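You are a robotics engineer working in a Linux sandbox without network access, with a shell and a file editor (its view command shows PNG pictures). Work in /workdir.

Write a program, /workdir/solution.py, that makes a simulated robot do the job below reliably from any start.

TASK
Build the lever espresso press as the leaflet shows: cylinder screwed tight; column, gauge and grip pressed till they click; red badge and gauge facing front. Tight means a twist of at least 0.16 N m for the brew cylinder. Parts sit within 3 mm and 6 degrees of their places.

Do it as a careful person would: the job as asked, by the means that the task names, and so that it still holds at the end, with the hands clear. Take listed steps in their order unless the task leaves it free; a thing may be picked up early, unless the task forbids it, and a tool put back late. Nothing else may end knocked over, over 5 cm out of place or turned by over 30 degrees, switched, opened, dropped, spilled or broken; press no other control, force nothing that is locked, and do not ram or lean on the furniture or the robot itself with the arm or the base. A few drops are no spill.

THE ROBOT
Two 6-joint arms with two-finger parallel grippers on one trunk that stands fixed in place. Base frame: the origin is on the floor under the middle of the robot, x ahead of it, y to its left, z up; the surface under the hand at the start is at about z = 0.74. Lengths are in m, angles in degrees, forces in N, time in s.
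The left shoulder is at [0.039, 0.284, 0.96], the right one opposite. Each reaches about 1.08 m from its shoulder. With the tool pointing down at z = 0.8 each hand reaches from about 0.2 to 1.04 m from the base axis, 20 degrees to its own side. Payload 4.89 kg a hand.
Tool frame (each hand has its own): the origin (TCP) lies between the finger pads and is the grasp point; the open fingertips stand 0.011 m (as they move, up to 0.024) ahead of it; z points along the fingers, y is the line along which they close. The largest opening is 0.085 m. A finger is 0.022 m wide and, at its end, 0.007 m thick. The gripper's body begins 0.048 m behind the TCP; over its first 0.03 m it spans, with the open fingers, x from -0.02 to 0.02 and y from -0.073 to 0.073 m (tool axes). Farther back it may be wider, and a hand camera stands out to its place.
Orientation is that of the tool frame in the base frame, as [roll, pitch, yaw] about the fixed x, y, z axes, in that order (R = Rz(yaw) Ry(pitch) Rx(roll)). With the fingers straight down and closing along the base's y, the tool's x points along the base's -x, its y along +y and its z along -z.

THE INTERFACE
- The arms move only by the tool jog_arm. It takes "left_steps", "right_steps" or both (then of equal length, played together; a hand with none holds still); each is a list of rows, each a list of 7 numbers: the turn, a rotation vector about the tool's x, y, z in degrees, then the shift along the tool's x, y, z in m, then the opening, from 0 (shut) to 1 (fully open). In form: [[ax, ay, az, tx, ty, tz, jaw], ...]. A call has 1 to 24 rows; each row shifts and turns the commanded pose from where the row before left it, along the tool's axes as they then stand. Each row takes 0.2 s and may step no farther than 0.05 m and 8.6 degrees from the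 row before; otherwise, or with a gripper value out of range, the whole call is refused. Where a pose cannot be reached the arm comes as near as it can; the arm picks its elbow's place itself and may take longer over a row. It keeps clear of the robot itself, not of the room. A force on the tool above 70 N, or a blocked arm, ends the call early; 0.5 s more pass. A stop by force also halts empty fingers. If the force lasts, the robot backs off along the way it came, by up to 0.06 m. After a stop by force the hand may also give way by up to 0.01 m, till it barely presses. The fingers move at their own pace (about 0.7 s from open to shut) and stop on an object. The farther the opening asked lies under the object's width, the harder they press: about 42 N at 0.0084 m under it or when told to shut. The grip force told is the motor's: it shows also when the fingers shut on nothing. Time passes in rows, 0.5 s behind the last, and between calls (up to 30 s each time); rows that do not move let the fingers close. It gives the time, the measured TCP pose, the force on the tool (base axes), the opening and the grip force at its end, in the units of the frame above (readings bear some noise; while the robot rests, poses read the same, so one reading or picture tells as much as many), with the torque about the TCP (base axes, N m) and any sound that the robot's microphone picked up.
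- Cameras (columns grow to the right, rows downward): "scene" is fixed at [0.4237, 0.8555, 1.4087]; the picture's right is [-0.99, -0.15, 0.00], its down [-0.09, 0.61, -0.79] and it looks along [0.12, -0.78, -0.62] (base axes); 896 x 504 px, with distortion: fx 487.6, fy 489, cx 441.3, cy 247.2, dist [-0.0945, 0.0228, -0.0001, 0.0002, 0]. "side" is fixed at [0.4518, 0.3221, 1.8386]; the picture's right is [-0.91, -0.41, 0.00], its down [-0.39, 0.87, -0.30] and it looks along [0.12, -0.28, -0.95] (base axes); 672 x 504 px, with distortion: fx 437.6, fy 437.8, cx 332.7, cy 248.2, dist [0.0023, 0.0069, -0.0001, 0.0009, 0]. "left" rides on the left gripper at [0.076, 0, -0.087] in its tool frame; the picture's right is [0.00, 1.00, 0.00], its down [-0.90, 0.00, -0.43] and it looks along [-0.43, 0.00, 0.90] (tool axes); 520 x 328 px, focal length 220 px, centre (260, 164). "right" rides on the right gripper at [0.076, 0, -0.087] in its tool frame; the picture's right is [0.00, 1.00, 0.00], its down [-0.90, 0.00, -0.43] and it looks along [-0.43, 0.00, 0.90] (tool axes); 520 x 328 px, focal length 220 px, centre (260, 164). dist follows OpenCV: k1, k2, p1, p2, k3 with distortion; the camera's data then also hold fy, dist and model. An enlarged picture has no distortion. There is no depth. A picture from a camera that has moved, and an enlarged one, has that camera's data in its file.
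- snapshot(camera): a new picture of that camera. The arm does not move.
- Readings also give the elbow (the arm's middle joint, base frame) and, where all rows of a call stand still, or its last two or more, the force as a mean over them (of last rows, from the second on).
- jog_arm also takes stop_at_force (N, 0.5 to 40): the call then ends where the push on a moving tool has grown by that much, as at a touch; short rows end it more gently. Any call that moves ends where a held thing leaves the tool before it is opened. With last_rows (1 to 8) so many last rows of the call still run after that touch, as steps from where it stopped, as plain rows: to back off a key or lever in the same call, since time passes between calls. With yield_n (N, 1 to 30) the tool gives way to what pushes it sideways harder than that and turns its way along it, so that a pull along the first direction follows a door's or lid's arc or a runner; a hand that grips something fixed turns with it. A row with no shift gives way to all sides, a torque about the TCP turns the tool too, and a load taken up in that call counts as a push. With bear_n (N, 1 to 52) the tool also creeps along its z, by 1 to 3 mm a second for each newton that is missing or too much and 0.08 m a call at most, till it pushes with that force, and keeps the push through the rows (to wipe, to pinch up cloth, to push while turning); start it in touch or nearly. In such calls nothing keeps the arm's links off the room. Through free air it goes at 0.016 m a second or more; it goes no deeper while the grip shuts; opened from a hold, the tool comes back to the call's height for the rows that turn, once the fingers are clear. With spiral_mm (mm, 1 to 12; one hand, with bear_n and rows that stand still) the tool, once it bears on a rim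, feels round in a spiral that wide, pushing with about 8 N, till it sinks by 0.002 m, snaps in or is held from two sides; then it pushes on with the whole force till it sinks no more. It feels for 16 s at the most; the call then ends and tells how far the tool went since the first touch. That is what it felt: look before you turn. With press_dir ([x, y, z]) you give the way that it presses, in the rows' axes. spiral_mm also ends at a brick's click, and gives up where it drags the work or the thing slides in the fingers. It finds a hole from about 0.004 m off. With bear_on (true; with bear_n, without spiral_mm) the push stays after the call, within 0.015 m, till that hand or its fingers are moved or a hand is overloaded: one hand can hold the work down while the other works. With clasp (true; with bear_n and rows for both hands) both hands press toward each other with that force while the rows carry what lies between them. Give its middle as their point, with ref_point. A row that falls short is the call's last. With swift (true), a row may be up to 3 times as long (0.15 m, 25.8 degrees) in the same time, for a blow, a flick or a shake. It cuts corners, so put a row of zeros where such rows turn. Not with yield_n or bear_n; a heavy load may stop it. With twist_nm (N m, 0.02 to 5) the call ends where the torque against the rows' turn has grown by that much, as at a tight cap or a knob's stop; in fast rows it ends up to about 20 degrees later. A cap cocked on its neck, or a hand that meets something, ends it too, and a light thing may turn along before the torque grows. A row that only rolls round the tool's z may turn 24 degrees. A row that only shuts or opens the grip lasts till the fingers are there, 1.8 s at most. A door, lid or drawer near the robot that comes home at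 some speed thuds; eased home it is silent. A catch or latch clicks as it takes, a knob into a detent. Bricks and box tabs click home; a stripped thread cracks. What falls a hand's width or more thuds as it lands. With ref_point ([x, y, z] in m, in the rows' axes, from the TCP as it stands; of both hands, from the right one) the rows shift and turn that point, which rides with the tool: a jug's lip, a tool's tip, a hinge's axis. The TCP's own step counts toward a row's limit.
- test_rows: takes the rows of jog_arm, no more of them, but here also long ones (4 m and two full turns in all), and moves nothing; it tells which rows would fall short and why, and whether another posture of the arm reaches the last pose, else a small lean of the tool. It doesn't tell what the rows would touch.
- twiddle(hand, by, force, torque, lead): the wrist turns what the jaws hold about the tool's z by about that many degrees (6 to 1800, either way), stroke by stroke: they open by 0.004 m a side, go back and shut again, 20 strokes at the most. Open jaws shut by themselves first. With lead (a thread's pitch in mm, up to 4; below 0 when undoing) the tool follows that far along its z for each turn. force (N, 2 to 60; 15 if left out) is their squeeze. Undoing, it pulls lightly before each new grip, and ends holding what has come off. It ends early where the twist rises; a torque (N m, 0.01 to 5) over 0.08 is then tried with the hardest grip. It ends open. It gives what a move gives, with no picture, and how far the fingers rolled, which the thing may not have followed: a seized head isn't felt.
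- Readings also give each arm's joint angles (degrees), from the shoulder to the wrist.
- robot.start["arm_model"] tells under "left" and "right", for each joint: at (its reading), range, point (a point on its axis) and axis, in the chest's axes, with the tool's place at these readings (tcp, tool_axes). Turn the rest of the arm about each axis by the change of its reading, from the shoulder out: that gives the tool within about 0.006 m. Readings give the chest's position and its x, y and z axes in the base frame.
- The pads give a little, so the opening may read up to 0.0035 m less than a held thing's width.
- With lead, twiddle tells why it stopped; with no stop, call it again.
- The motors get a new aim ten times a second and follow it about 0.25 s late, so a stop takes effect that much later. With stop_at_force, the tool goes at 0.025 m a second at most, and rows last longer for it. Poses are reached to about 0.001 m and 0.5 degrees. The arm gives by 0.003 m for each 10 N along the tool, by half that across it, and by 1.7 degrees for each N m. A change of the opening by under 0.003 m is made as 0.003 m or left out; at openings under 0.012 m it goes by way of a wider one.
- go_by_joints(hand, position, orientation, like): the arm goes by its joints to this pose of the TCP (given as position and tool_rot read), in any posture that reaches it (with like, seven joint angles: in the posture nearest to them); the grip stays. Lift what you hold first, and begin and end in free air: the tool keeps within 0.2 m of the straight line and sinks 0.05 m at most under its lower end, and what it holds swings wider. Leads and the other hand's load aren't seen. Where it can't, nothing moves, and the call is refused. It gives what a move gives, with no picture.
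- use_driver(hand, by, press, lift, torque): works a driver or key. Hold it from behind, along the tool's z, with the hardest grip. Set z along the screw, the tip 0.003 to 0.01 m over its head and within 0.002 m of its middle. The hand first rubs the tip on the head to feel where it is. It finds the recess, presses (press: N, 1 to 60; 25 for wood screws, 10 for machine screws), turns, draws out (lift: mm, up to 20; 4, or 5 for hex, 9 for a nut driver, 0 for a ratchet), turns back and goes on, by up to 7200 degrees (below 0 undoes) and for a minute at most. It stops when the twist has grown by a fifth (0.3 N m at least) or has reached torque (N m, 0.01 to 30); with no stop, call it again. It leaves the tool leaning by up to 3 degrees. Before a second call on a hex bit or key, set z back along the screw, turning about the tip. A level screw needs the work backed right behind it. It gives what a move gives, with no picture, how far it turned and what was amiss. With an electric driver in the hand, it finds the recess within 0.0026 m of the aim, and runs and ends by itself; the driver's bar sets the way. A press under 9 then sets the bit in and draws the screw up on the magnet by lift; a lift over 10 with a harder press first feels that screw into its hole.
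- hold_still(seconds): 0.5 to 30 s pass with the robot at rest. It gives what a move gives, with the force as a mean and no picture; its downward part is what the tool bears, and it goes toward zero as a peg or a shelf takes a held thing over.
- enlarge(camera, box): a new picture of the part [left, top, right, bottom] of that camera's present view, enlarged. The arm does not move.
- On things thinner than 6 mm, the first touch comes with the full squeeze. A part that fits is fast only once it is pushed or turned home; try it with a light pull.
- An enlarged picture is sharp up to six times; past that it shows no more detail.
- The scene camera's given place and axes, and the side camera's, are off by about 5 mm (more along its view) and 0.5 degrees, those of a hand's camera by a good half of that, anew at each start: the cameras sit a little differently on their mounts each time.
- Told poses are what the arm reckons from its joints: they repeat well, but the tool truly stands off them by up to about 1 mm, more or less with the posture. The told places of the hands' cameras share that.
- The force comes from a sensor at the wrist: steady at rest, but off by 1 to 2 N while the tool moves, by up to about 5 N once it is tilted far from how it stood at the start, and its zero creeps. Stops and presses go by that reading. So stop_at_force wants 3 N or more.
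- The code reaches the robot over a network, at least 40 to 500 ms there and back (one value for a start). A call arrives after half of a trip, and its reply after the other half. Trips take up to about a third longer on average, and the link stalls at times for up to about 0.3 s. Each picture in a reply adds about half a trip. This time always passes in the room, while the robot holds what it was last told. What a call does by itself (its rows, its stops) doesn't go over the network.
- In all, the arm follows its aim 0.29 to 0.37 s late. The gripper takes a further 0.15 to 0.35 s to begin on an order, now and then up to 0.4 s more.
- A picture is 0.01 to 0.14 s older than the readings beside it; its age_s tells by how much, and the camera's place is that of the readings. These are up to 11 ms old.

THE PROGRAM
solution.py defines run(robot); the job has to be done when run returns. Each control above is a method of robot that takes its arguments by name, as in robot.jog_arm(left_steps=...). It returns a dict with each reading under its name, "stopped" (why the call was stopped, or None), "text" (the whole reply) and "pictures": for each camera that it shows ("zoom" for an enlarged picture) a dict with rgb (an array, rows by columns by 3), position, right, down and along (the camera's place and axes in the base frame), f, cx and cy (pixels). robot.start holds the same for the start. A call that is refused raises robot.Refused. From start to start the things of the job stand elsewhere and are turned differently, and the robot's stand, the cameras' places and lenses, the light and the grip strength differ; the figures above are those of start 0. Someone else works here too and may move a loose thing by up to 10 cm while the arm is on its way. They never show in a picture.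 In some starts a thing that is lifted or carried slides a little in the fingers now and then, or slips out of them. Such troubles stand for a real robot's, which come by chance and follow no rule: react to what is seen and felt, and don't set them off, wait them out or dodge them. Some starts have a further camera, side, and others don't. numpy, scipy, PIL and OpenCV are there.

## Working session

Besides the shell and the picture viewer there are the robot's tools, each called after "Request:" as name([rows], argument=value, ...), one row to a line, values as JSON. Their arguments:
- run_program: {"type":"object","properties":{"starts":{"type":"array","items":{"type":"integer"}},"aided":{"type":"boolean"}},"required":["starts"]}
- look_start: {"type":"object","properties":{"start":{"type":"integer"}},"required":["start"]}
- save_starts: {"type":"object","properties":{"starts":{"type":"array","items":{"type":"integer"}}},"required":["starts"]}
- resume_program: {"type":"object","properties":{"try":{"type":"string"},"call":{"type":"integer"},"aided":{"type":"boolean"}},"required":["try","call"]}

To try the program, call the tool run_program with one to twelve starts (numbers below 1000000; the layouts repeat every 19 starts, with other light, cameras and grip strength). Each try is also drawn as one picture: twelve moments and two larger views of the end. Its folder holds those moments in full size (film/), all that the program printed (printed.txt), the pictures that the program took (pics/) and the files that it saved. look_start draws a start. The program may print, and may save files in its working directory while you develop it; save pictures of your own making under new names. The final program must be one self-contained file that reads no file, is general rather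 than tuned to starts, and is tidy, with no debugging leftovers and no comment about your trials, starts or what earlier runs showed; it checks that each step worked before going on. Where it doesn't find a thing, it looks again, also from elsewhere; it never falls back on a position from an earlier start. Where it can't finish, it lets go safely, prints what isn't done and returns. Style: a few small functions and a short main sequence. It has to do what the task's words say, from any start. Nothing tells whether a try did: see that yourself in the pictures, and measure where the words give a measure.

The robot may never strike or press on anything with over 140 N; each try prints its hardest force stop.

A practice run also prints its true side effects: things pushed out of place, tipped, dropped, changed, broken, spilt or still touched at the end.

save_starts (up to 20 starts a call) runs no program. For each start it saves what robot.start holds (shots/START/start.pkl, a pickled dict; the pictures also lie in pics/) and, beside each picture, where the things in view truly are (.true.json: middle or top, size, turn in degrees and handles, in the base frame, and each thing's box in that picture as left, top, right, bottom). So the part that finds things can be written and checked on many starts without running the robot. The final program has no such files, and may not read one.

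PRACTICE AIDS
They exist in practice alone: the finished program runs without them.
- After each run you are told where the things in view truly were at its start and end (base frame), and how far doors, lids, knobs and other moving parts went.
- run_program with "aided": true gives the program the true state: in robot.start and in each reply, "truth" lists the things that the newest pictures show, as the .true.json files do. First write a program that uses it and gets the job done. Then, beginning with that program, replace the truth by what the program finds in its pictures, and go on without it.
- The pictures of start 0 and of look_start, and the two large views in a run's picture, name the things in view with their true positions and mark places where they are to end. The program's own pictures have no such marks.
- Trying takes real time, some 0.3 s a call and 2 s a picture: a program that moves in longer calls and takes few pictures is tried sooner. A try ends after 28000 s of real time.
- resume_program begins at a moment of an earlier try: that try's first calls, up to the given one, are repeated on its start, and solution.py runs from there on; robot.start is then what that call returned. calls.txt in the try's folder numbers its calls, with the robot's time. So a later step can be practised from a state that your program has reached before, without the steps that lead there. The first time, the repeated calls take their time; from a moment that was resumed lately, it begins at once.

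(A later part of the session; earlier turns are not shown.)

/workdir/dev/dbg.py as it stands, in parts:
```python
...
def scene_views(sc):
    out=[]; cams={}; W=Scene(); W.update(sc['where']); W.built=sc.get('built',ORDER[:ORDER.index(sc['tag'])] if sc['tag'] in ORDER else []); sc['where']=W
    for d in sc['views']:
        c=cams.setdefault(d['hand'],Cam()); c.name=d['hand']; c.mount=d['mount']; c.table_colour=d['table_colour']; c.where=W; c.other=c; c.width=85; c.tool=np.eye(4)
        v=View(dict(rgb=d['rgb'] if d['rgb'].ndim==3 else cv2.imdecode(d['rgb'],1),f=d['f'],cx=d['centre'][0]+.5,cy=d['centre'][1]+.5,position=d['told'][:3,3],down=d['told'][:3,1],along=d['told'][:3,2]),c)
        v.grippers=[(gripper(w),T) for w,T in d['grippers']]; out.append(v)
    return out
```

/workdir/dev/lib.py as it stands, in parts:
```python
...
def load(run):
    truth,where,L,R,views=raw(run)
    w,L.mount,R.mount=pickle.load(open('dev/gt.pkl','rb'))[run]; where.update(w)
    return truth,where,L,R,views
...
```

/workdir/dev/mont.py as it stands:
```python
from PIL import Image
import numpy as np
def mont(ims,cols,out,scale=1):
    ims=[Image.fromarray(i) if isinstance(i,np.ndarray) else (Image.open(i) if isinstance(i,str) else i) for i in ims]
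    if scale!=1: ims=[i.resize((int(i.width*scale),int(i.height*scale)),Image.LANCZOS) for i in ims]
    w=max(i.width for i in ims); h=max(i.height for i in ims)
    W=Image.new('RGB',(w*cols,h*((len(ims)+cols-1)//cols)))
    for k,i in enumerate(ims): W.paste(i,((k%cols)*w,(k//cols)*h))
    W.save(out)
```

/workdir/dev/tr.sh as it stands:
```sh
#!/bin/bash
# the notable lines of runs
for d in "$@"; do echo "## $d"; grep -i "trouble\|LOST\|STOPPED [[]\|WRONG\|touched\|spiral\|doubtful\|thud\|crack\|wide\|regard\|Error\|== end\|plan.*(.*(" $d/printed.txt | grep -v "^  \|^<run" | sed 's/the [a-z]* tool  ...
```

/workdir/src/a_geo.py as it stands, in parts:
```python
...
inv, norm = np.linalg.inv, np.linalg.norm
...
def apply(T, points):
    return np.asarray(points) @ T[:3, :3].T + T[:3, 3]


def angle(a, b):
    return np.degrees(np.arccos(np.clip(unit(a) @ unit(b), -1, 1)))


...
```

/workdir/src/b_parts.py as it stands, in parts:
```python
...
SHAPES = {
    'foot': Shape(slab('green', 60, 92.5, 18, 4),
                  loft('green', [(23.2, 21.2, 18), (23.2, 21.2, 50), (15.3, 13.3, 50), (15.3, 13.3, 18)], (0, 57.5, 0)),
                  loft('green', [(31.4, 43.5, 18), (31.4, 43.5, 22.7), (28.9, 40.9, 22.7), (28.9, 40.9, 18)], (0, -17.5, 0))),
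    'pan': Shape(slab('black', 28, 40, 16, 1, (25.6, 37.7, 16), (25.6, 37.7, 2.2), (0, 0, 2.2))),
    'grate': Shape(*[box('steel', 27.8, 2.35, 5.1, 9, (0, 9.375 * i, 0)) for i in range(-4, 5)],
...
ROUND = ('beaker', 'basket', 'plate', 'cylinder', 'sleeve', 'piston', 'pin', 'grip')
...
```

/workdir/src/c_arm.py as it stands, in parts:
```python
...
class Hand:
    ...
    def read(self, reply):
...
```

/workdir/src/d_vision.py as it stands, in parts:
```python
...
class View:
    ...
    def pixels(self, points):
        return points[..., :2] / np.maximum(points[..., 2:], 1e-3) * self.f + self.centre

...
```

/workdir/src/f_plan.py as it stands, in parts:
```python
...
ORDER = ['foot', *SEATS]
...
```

Request:
run_program(starts=[6,5], aided=true)

```text
start 6: the program ran to its end; ended at 2277 s after 1061 calls; force stops 0; side effects: none; picture: runs/025_start6/film.png
truly, at the start (base frame, m): press foot middle [0.761, -0.073, 0.765], turned 1.0 degrees; drip pan middle [0.712, 0.314, 0.757], turned 42.0 degrees; drip grate middle [0.606, 0.14, 0.753], turned 98.0 degrees; enamel beaker middle [0.55, 0.072, 0.769], turned -166.0 degrees; brew arm middle [0.723, 0.137, 0.766], turned -3.0 degrees; press basket middle [0.631, -0.224, 0.764], turned -144.0 degrees; shower plate middle [0.598, -0.35, 0.753], turned -167.0 degrees; heat sleeve middle [0.713, -0.264, 0.764], turned -96.0 degrees; piston middle [0.676, -0.349, 0.782], turned -120.0 degrees; lever middle [0.773, -0.343, 0.759], turned -6.0 degrees; hinge pin middle [0.818, -0.423, 0.758], turned 174.0 degrees; column middle [0.821, 0.283, 0.766], turned -158.0 degrees; brew cylinder middle [0.597, -0.463, 0.777], turned -81.0 degrees; pressure gauge middle [0.688, -0.412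, 0.758], turned -93.0 degrees; lever grip middle [0.831, -0.302, 0.762], turned -6.0 degrees; frame board middle [0.708, 0.186, 0.757], turned -89.0 degrees
truly, at the end (base frame, m): press foot middle [0.615, -0.082, 0.765], turned -90.0 degrees; drip pan middle [0.598, -0.082, 0.766], turned 89.0 degrees; drip grate middle [0.598, -0.082, 0.773], turned 89.0 degrees; enamel beaker middle [0.598, -0.082, 0.803], turned -164.0 degrees; brew arm middle [0.629, -0.098, 0.869], turned -90.0 degrees; press basket middle [0.597, -0.082, 0.859], turned -139.0 degrees; shower plate middle [0.597, -0.082, 0.874], turned -149.0 degrees; heat sleeve middle [0.597, -0.082, 0.897], turned -77.0 degrees; piston middle [0.597, -0.082, 0.911], turned -107.0 degrees; lever middle [0.773, -0.343, 0.759], turned -6.0 degrees; hinge pin middle [0.818, -0.423, 0.758], turned 174.0 degrees; column middle [0.673, -0.082, 0.863], turned -90.0 degrees; brew cylinder middle [0.597, -0.082, 0.893], turned 140.0 degrees; pressure gauge middle [0.539, -0.275, 0.756], turned 48.0 degrees; lever grip middle [0.831, -0.302, 0.762], turned -6.0 degrees
  -200.2   16. ] tilt 63
[913] gauge: wide vs truth [ 607.2 -230.9  -16.9] tilt 63
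[917] gauge: inspect 0.49 0.91 moved [  5.47  53.93 -48.19] [ -43.84 -121.64   80.15] vs truth [ 582.3 -173.2   19.3] tilt 63
Trouble: the gauge was not found.
[921] gauge: inspect 0.72 0.66 moved [0.14 0.11 0.01] [ 0.   -0.   -0.01] vs truth [0.6 0.  0. ] tilt 0
[925] gauge: inspect 0.45 0.94 moved [ -2.16  46.69 -53.14] [-69.92   0.97 -14.7 ] vs truth [ 577.3 -172.2    8.9] tilt 63
[931] gauge: wide vs truth [ 418.4 -173.6   21.3] tilt 63
[935] gauge: inspect 0.50 0.57 moved [ 47.4  -26.98  40.93] [ 91.84 -79.8  -79.19] vs truth [ 477.7 -206.8   25.7] tilt 63
Trouble: no way to handle the gauge.
[939] gauge: inspect 0.70 0.63 moved [-0.33  0.25 -0.  ] [ 0.    0.   -0.07] vs truth [0.9 0.4 0. ] tilt 0
[943] gauge: inspect 0.42 0.95 moved [-42.52  -1.    49.31] [132.32 -45.54 -70.18] vs truth [ 421.7 -200.5   58.3] tilt 63
[949] gauge: wide vs truth [ 513.4 -215.6   24.4] tilt 63
[953] gauge: inspect 0.55 0.90 moved [ 15.54 -29.62 -43.16] [ -6.26 165.94  15.35] vs truth [ 471.8 -181.2   32.9] tilt 63
Trouble: no way to handle the gauge.
[957] gauge: inspect 0.69 0.64 moved [ 0.24 -0.27 -0.01] [-0.   -0.    0.14] vs truth [0.6 0.1 0. ] tilt 0
[961] gauge: inspect 0.39 0.86 moved [ 23.97  -4.2  -57.8 ] [-76.52 -79.8  -66.58] vs truth [ 526.8 -171.2    4.6] tilt 63
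[967] gauge: wide vs truth [ 296.7 -172.4  -29.9] tilt 63
[971] gauge: inspect 0.24 0.26 moved [-20.64  -1.48  17.3 ] [   3.2  -143.26   -2.55] vs truth [ 297.3 -174.1   -3. ] tilt 63
[1006] gauge: wide vs truth [ 607.7 -231.3  -17.2] tilt 63
[1010] gauge: inspect 0.27 0.73 moved [-32.25  43.25 -45.67] [  -7.72 -127.25  -45.9 ] vs truth [ 553.5 -188.2   -3.2] tilt 63
[1017] gauge: wide vs truth [310.8 -23.5 -15.1] tilt 63
[1021] gauge: inspect 0.42 0.28 moved [-6.31  1.39  2.32] [ 1.8  41.87  1.48] vs truth [313.  -23.6  -8.5] tilt 63
[1056] gauge: wide vs truth [ 608.1 -231.2  -17.5] tilt 63
[1060] gauge: inspect 0.56 0.89 moved [  2.4   62.97 -46.17] [104.52 -43.41 -46.6 ] vs truth [ 580.1 -172.7   26.2] tilt 63
Trouble: no way to handle the gauge.
Traceback (most recent call last):
  File "solution.py", line 1704, in run
    build_up_to(hands, name)
    ~~~~~~~~~~~^^^^^^^^^^^^^
  File "solution.py", line 1667, in build_up_to
    raise Trouble(f'gave up after {tries} tries')
<run_path>.Trouble: gave up after 8 tries
Stopped: gave up after 8 tries. Not done: gauge, lever, pin, grip.
[1060] == end clock 2245 cpu 641

start 5: the program ran to its end; ended at 1546 s after 777 calls; force stops 0; side effects: none; picture: runs/025_start5/film.png
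truly, at the start (base frame, m): press foot middle [0.67, 0.026, 0.765], turned 91.0 degrees; drip pan middle [0.543, 0.429, 0.757], turned -67.0 degrees; drip grate middle [0.543, 0.294, 0.753], turned -134.0 degrees; enamel beaker middle [0.587, 0.119, 0.765], turned -171.0 degrees; brew arm middle [0.747, 0.187, 0.766], turned 179.0 degrees; press basket middle [0.539, -0.119, 0.764], turned 1.0 degrees; shower plate middle [0.521, -0.301, 0.753], turned 16.0 degrees; heat sleeve middle [0.654, -0.144, 0.764], turned -91.0 degrees; piston middle [0.539, -0.194, 0.782], turned 154.0 degrees; lever middle [0.72, -0.218, 0.759], turned -1.0 degrees; hinge pin middle [0.771, -0.293, 0.758], turned 179.0 degrees; column middle [0.762, 0.456, 0.765], turned -134.0 degrees; brew cylinder middle [0.623, -0.341, 0.777], turned 163.0 degrees; pressure gauge middle [0.681, -0.325, 0.758], turned -1.0 degrees; lever grip middle [0.774, -0.172, 0.762], turned -1.0 degrees; frame board middle [0.667, 0.311, 0.757], turned -89.0 degrees
truly, at the end (base frame, m): press foot middle [0.569, -0.005, 0.765], turned -90.0 degrees; drip pan middle [0.551, -0.005, 0.766], turned -90.0 degrees; drip grate middle [0.551, -0.005, 0.773], turned -90.0 degrees; enamel beaker middle [0.551, -0.005, 0.803], turned -63.0 degrees; brew arm middle [0.582, -0.021, 0.869], turned -90.0 degrees; press basket middle [0.552, -0.005, 0.859], turned -10.0 degrees; shower plate middle [0.552, -0.005, 0.874], turned 48.0 degrees; heat sleeve middle [0.551, -0.005, 0.897], turned -74.0 degrees; piston middle [0.55, -0.004, 0.911], turned 180.0 degrees; lever middle [0.557, -0.005, 0.953], turned -90.0 degrees; hinge pin middle [0.626, -0.016, 0.955], turned 170.0 degrees; column middle [0.626, -0.005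, 0.863], turned -90.0 degrees; brew cylinder middle [0.551, -0.005, 0.893], turned 25.0 degrees; pressure gauge middle [0.551, -0.061, 0.892], turned -90.0 degrees; lever grip middle [0.476, -0.005, 0.951], turned -90.0 degrees
0.  ] [0.  1.5 0.7]
[666] lever: check [0.78 0.69] moved [ 0.56 -0.28 -1.09] [-0.08 -0.49  1.46] vs truth [ 1.1 -0.2  0.1] tilt 92
[666] == pin clock 1310 cpu 159
[675] pin: inspect 0.76 0.74 moved [ 0.68  0.13 -0.75] [ 4.06  1.83 -5.44] vs truth [ 0.2  0.2 -0.8] tilt 90
[675] pin: plan right(4,0)
[678] pin: pre-grasp 0.71 moved [ 0.15 -0.1   0.22] [ 0.15  0.16 -0.  ] vs truth [ 0.   0.4 -0.9] tilt 90
[681] pin: width 17.5 of 17.7 force [0.8 1.  0.6]
[686] pin: line up [0.66 0.69] moved [-0.53  0.43 -0.85] [-1.36  0.67 -0.07] vs truth [ 0.5 -0.2 -0.2] tilt 92
[690] pin: line up [0.68 0.69] moved [0.32 0.41 0.47] [-0.4   0.06 -0.02] vs truth [-0.1 -0.3 -0.3] tilt 91
[696] pin: advance left 0.1 [ 0.   0.2 -0.1]
[702] pin: check [0.77 0.75] moved [ 0.09 -0.85 -0.22] [-0.31 -0.1   0.11] vs truth [ 0.1  0.2 -0.8] tilt 92
[702] == grip clock 1379 cpu 168
[710] grip: inspect 0.74 0.69 moved [-0.65  0.66  0.62] [2.59 0.57 8.29] vs truth [-0.1  0.6 -0.7] tilt 90
[710] grip: plan right(1,2)
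[713] grip: pre-grasp 0.78 moved [ 0.09  0.16 -0.09] [-0.33 -0.05  0.  ] vs truth [ 0.   0.7 -0.5] tilt 90
[716] grip: width 25.7 of 25.8 force [0.1 1.  0.8]
[723] grip: line up [0.79 0.7  0.52] moved [-0.38  0.54  0.83] [0.59 0.1  0.08] vs truth [ 1.1 -0.4  0. ] tilt 92
[730] grip: line up [0.77 0.66 0.6 ] moved [-0.18  0.1   0.07] [-0.03  0.07  0.04] vs truth [1.  0.4 0.6] tilt 91
[736] grip: advance left 38.0 [ 0.5  1.1 -0.4]
[737] grip: spiral left 2.4 [-4.7  1.6 -1.4] the right tool went since the first touch: [0.0004, 0.0005, 0.0051]
[738] grip: advance left 2.5 [-1.5  1.4 -0.8]
[747] grip: squeeze left 2.7 [-1.9  2.1 -1. ] [ 3.6 -1.2 -1.5]
[748] grip: squeeze left 2.6 [-5.8  1.8 -0.7] [ 7.8 -0.6 -1.9]
[749] grip: squeeze left 2.5 [-8.7  1.4 -0.8] [11.8 -1.9 -1.6]
[750] grip: squeeze left 2.5 [-12.1   1.5   0.1] [15.1 -3.  -1.6]
[751] grip: squeeze left 2.5 [-15.3   2.   -0.9] [19.  -2.3 -2. ]
[752] grip: squeeze left 2.5 [-15.2   1.6  -0.9] [18.7 -2.  -1.7]
[753] grip: squeeze left 2.3 [-18.8   0.9  -0.9] [22.4 -3.1 -1.8]
   [754] SOUND ['heard: snap']
[754] grip: squeeze left 1.4 [-22.9   1.5  -0.6] [26.  -4.8 -1.7]
[755] grip: relax [-9.   2.  -1.2] [15.5 -3.1 -1.9]
[764] grip: check [0.73 0.71 0.77] moved [-0.11 -0.01  1.28] [ 0.06  0.17 -0.14] vs truth [ 1.5 -0.1  0.5] tilt 92
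[764] == review clock 1512 cpu 178
[776] review: check [0.58 0.77] moved [0.13 0.02 0.3 ] [ 0.1  -0.11  0.39] vs truth [ 0.4 -0.   0.2] tilt 0
The press is built.
[776] == end clock 1539 cpu 181
```

```bash
cd /workdir; bash dev/tr.sh runs/025_start5; grep -n "gauge:\|Trouble\|SOUND" runs/025_start6/printed.txt | sed 's/^[0-9]*://' | head -40 | cut -c1-200
```

```text
## runs/025_start5
[57] explore: doubtful []
[507] sleeve: spiral left 0.2 [-0.7  1.3  5.9] : [-0.0003, -0.0004, -0.0002]
[563] gauge: plan right(0,46) left(44,1)
[612] gauge: spiral left 1.6 [-1.   2.5  2.3] : [-0.0004, -0.0011, 0.0001] SANK
[657] lever: spiral left 0.2 [0.3 1.3 1.1] : [0.0014, 0.0002, -0.0224] SANK
[737] grip: spiral left 2.4 [-4.7  1.6 -1.4] : [0.0004, 0.0005, 0.0051]
[776] == end clock 1539 cpu 181
   [265] SOUND ['heard: snap']
   [287] SOUND ['heard: thud']
Trouble: the arm slipped out of the fingers.
[590] gauge: inspect 0.74 0.75 moved [-1.13  0.51 -0.01] [1.5  8.07 1.86] vs truth [ 0.5 -0.2  0.3] tilt 90
[590] gauge: plan right(0,45) left(45,1)
[593] gauge: pre-grasp 0.62 moved [-0.02 -0.14 -0.59] [ 0.08  0.12 -0.21] vs truth [ 1.  -0.2  0.1] tilt 90
[600] gauge: width 40.1 of 40.2 force [-0.6  0.3  0.4]
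[602] gauge: LOST at [ 0.68 -0.3   0.87] width 0.0 stopped in row 8 (right hand): the held thing left the tool
Trouble: the gauge slipped out of the fingers.
[609] gauge: inspect 0.65 0.66 moved [ 0.09  0.33 -0.02] [-0.    0.    0.08] vs truth [0.4 0.3 0. ] tilt 0
[615] gauge: inspect 0.26 0.64 moved [48.17  4.49 40.13] [ 65.62 -18.6  -25.05] vs truth [ 58.8 -46.4   9.4] tilt 63
[621] gauge: wide vs truth [369.2  72.4  21.1] tilt 63
[625] gauge: inspect 0.49 0.77 moved [-35.02   3.22 -56.06] [88.52 18.87 41.88] vs truth [405.6  17.6  28.2] tilt 63
[660] gauge: wide vs truth [ 608.5 -231.7  -18.3] tilt 63
[664] gauge: inspect 0.59 0.87 moved [  3.08  65.75 -47.18] [ -44.55 -115.19   73.66] vs truth [ 578.5 -172.8   28.5] tilt 63
Trouble: no way to handle the gauge.
[668] gauge: inspect 0.72 0.66 moved [0.31 0.15 0.03] [-0.   -0.   -0.15] vs truth [0.6 0.  0. ] tilt 0
[669] gauge: inspect 0.00 0.00
[675] gauge: wide vs truth [608.2  64.2  -1.3] tilt 63
[676] gauge: inspect 0.00 0.00
[710] gauge: wide vs truth [ 606.2 -230.1  -15.8] tilt 63
[714] gauge: inspect 0.53 0.95 moved [  8.47  60.96 -42.94] [ -49.48 -112.36   70.39] vs truth [ 582.4 -173.6   27.5] tilt 63
Trouble: no way to handle the gauge.
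[718] gauge: inspect 0.73 0.66 moved [-0.26  0.06 -0.02] [-0.  0. -0.] vs truth [0.6 0.3 0. ] tilt 0
[719] gauge: inspect 0.00 0.00
[725] gauge: wide vs truth [605.   68.5  -2.8] tilt 63
[726] gauge: inspect 0.00 0.00
[760] gauge: wide vs truth [ 607.7 -230.8  -16.3] tilt 63
[764] gauge: inspect 0.49 0.78 moved [  4.13  59.87 -47.22] [ -51.84 -105.24   67.53] vs truth [ 581.9 -172.6   25.7] tilt 63
[771] gauge: wide vs truth [610.3 -87.2  -4.6] tilt 63
[772] gauge: inspect 0.00 0.00
[806] gauge: wide vs truth [ 605.6 -229.6  -14.7] tilt 63
[810] gauge: inspect 0.27 0.68 moved [-35.08  44.47 -45.21] [-133.11    9.3    57.16] vs truth [ 547.7 -189.     1.2] tilt 63
Trouble: the gauge was not found.
[814] gauge: inspect 0.73 0.65 moved [ 0.08 -0.1  -0.01] [ 0.  0. -0.] vs truth [0.5 0.2 0. ] tilt 0
[818] gauge: inspect 0.29 0.64 moved [-11.15  59.3  -48.7 ] [ 18.65  87.84 127.6 ] vs truth [ 562.9 -175.6   21.1] tilt 63
[824] gauge: wide vs truth [ 421.  -178.2  -19.8] tilt 63
[828] gauge: inspect 0.31 0.42 moved [-53.53  62.1    8.51] [ 78.13  -1.5  -43.73] vs truth [ 441.8 -202.2   56.3] tilt 63
[863] gauge: wide vs truth [ 419.4 -156.1  -19. ] tilt 63
[867] gauge: inspect 0.29 0.81 moved [ 38.83  28.54 -38.86] [  10.98   94.18 -121.92] vs truth [ 400.9 -116.6   25. ] tilt 63
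```

View /workdir/runs/025_start6/film.png

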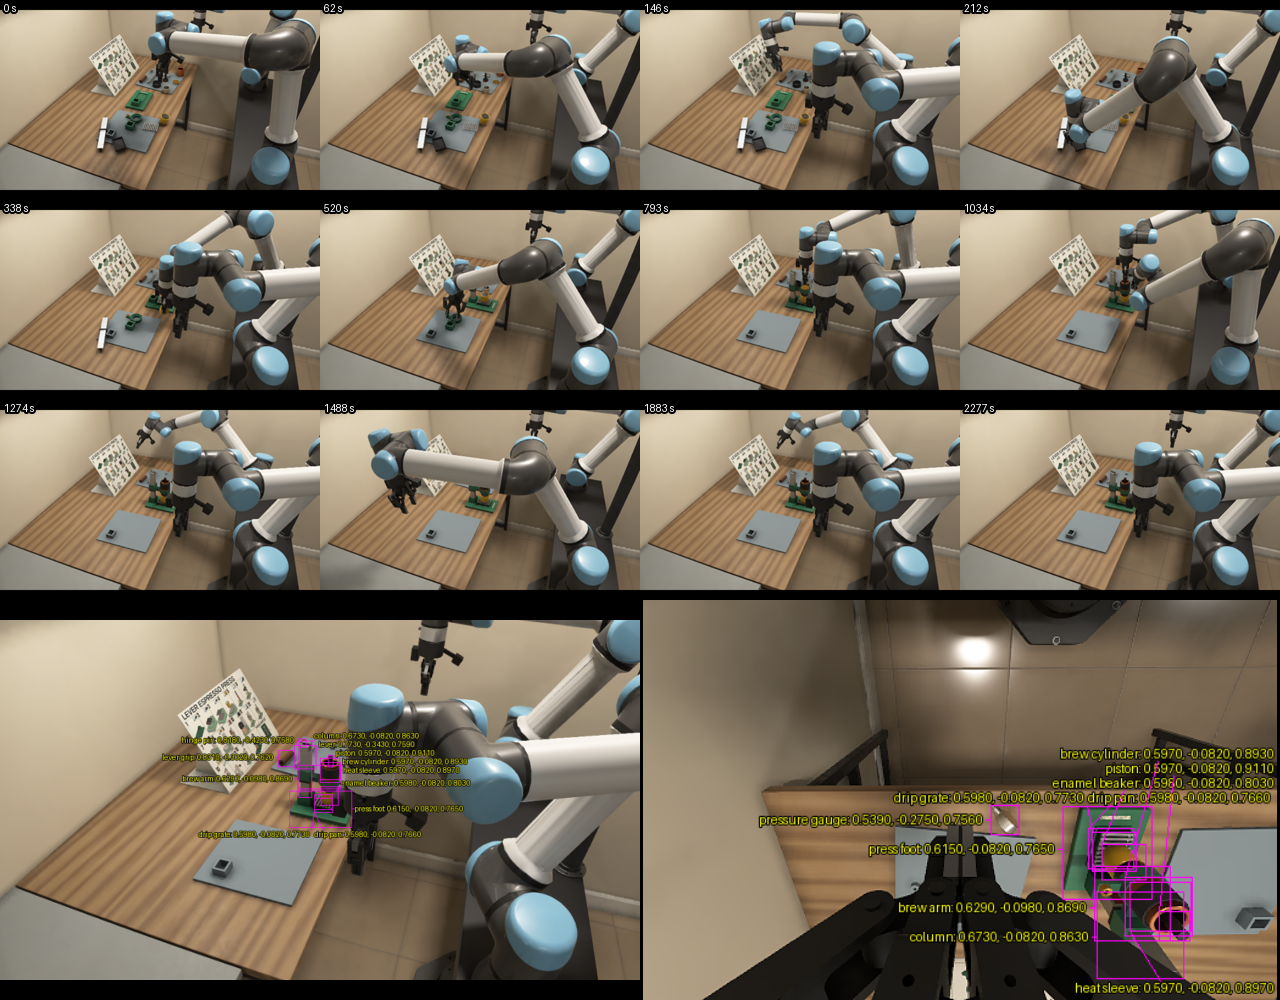

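```bash
cd /workdir; export OMP_NUM_THREADS=1 OPENBLAS_NUM_THREADS=1; grep " arm:" runs/025_start6/printed.txt | cut -c1-170; cat > dev/t.py <<'P'
exec(open('dev/lib.py').read())
scs=pickle.load(open('runs/025_start6/scenes.pkl','rb'))
sc=[s for s in scs if s['call']==621][0]; vs=scene_views(sc)
sc2=[s for s in scs if s['call']==660][0]; vs2=scene_views(sc2)
g=np.array(sc['truth']['gauge']['centre'])
ims=[v.rgb for v in vs]
near=sorted(vs2,key=lambda v:norm(v.pixels(apply(inv(v.camera),g))-v.centre))[:3]
cv2.imwrite('/tmp/a.png',np.vstack([np.hstack(ims),np.hstack([v.rgb for v in near])])[...,::-1])
P
python3 dev/t.py
```

```text
[275] arm: inspect 0.76 0.57 moved [ 0.26  0.05 -0.73] [0.31 0.   0.06] vs truth [ 0.5  0.4 -0.1] tilt 0
[275] arm: plan left(30,30)
[278] arm: pre-grasp 0.86 moved [-0.33 -0.38  0.52] [-0.04  0.08  0.01] vs truth [0.1 0.  0.4] tilt 0
[285] arm: width 42.8 of 42.3 force [-0.5  0.  -0.9]
[287] arm: LOST at [0.7  0.11 1.05] width 32.0 heard: thud | stopped in row 7 (left hand): the held thing left the tool
[295] arm: inspect 0.74 0.73 moved [ 0.06 -0.17  0.02] [-0.   -0.01 -0.11] vs truth [ 0.4 -0.   0. ] tilt 0
[300] arm: inspect 0.33 0.36 moved [-74.32  93.41   6.77] [-169.91   23.93   18.38] vs truth [-37.  -67.7   7. ] tilt 0
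[306] arm: wide vs truth [ 0.4  0.9 -0.1] tilt 0
[310] arm: inspect 0.77 0.59 moved [-0.16 -0.48  0.29] [ 0.15 -0.04  0.02] vs truth [0.  0.5 0.2] tilt 0
[310] arm: plan left(30,30)
[313] arm: pre-grasp 0.85 moved [ 0.04 -0.5   0.04] [-0.31  0.33 -0.01] vs truth [-0.2  0.   0.2] tilt 0
[320] arm: width 42.8 of 42.3 force [ 0.6  0.3 -0.8]
[327] arm: line up [0.82 0.75] moved [ 0.49  1.14 -1.27] [0.33 0.1  0.32] vs truth [ 0.3  0.3 -0.2] tilt 0
[334] arm: line up [0.82 0.78] moved [-0.65 -0.4   0.09] [-0.08  0.08  0.01] vs truth [ 0.2  0.2 -0.3] tilt 1
[341] arm: advance left 38.1 [ 0.   1.1 -3.6]
[342] arm: spiral left -0.9 [ 2.  -0.3 -3. ] the left tool went since the first touch: [-0.0004, 0.0003, -0.0001] | stopped in row 4 (left hand): it sank and bears again,
[343] arm: advance left -0.9 [ 1.3  0.8 -1.4]
[348] arm: check [0.72 0.67] moved [ 0.32  0.08 -0.15] [ 0.84 -0.02  0.24] vs truth [-0.7  0.7 -0.1] tilt 1
```

View /tmp/a.png

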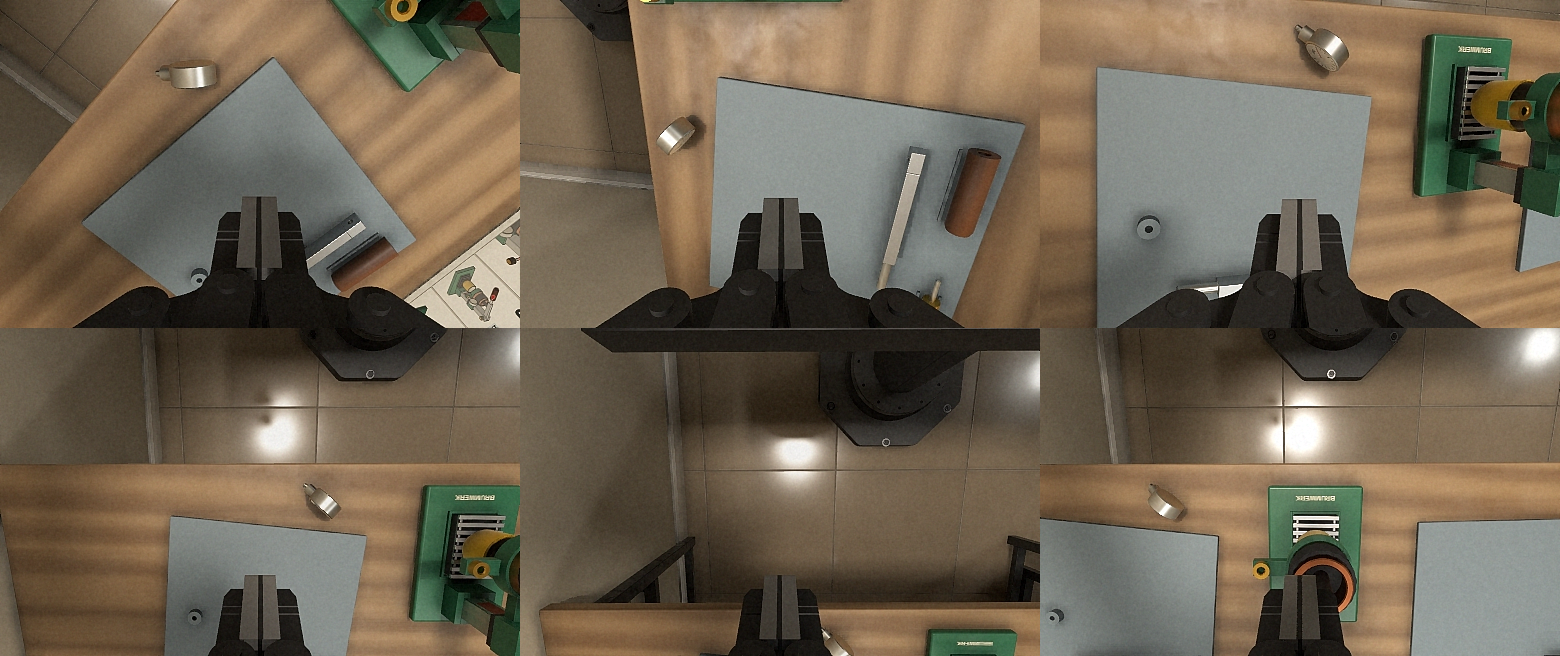

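```bash
cd /workdir; export OMP_NUM_THREADS=1 OPENBLAS_NUM_THREADS=1; cat > dev/t.py <<'P'
exec(open('dev/lib.py').read())
k=np.arange(20000)+.5; z=1-2*k/20000; a=k*np.pi*(1+5**.5); U=np.column_stack([np.sqrt(1-z*z)*np.cos(a),np.sqrt(1-z*z)*np.sin(a),z])
tree=KDTree(U); nb=tree.query(U,25)[1]
for n in ORDER[1:]:
    s=SHAPES[n]; t=s.tris; vol=(t[:,0]*np.cross(t[:,1],t[:,2])).sum(1); c=(t.sum(1)/4*vol[:,None]).sum(0)/vol.sum()
    V=np.unique(t.reshape(-1,3).round(5),axis=0)
    if n in ROUND:
        A=np.radians(np.arange(0,180.1,.5)); UU=np.column_stack([0*A,np.sin(A),np.cos(A)]); h=((c-V)@UU.T).max(0); hp=np.r_[1,h,1]
        print(n,c*1000,[(float(np.degrees(A[i]).round()),round(h[i]*1000)) for i in range(len(h)) if h[i]<hp[i] and h[i]<hp[i+2]]); continue
    h=((c-V)@U.T).max(0); nxt=nb[np.arange(len(U)),h[nb].argmin(1)]
    for _ in range(10): nxt=nxt[nxt]
    ids,cnt=np.unique(nxt,return_counts=True); out=[]
    for i in np.argsort(-cnt):
        for o in out:
            if angle(o[0],U[ids[i]])<12: o[1]+=cnt[i]; break
        else: out.append([U[ids[i]],cnt[i],h[ids[i]]])
    print(n,c*1000,*[f'\n    {u} {m/200:.0f}% h{hh*1000:.0f}' for u,m,hh in out if m>200])
P
python3 dev/t.py
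```

```text
pan [ 0.   -0.    4.79] 
    [ 0.   -0.01  1.  ] 45% h5 
    [ 0.01 -0.01 -1.  ] 36% h12 
    [-1.    0.    0.02] 6% h28 
    [ 1.   -0.   -0.01] 6% h28 
    [-0.    1.    0.02] 3% h40 
    [-0.   -1.    0.05] 3% h40
grate [-0.   -0.    6.24] 
    [ 0.   -0.01  1.  ] 50% h7 
    [ 0.01 -0.01 -1.  ] 48% h3 
    [-1.    0.    0.02] 1% h28
beaker [ 0.    0.   22.73] [(0.0, 23), (66.0, 27), (90.0, 26), (180.0, 28)]
column [ -0.     0.03 100.36] 
    [-0.01  1.   -0.04] 26% h18 
    [ 0.   -1.   -0.01] 25% h18 
    [-1.    0.01 -0.02] 22% h20 
    [ 1.   -0.   -0.01] 22% h20 
    [ 0.72 -0.69 -0.06] 1% h26 
    [-0.77 -0.63 -0.06] 1% h26
arm [ 4.92 33.9  11.23] 
    [ 0.   -0.01  1.  ] 39% h12 
    [ 0.02  0.16 -0.99] 37% h19 
    [ 0.99 -0.11 -0.  ] 11% h33 
    [-0.9  -0.45  0.  ] 7% h42 
    [-0.01 -1.    0.01] 3% h61 
    [-0.39  0.92 -0.01] 2% h62
basket [ 0.   -0.   15.65] [(0.0, 16), (80.0, 23), (180.0, 15)]
plate [-0.   -0.    5.27] [(0.0, 5), (90.0, 24), (180.0, 4)]
cylinder [ 0.   -0.   24.83] [(0.0, 25), (94.0, 28), (180.0, 31)]
sleeve [ 0. -0. 15.] [(0.0, 15), (90.0, 29), (180.0, 15)]
piston [-0.    0.   18.65] [(0.0, 19), (103.0, 17), (180.0, 46)]
gauge [-0.    0.   35.92] 
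    [-0.01  1.   -0.  ] 34% h9 
    [-0.01 -1.    0.01] 34% h9 
    [-0.9   0.    0.43] 13% h19 
    [0.9  0.01 0.44] 12% h19 
    [ 0.53  0.   -0.85] 3% h22 
    [-0.39  0.   -0.92] 1% h22 
    [ 0.09  0.   -1.  ] 2% h22
lever [-0.   -0.   66.55] 
    [ 1.    0.02 -0.  ] 18% h6 
    [-1.    0.02  0.  ] 15% h6 
    [ 0.07  1.   -0.  ] 6% h10 
    [-0.93  0.36  0.  ] 3% h9 
    [ 0.85 -0.52  0.  ] 3% h10 
    [ 0.83  0.55 -0.  ] 3% h10 
    [-0.03 -1.   -0.  ] 6% h10 
    [-0.63 -0.78  0.  ] 5% h11 
    [-0.83  0.56  0.  ] 3% h10 
    [-0.69  0.72  0.  ] 4% h11 
    [ 0.19 -0.98 -0.  ] 3% h11 
    [-0.15  0.99 -0.  ] 3% h10 
    [-0.81 -0.59 -0.  ] 2% h10 
    [-0.48  0.88 -0.  ] 3% h11 
    [ 0.41  0.91 -0.  ] 5% h11 
    [ 0.59  0.8  -0.  ] 3% h11 
    [ 0.62 -0.78 -0.  ] 5% h11 
    [ 0.44 -0.9   0.  ] 2% h11 
    [-0.44 -0.9   0.  ] 3% h11 
    [-0.24 -0.97 -0.  ] 1% h11
pin [ 0.  -0.  11.4] [(0.0, 11), (90.0, 9), (180.0, 32)]
grip [ 0.   -0.   41.39] [(0.0, 41), (90.0, 13), (180.0, 38)]
```

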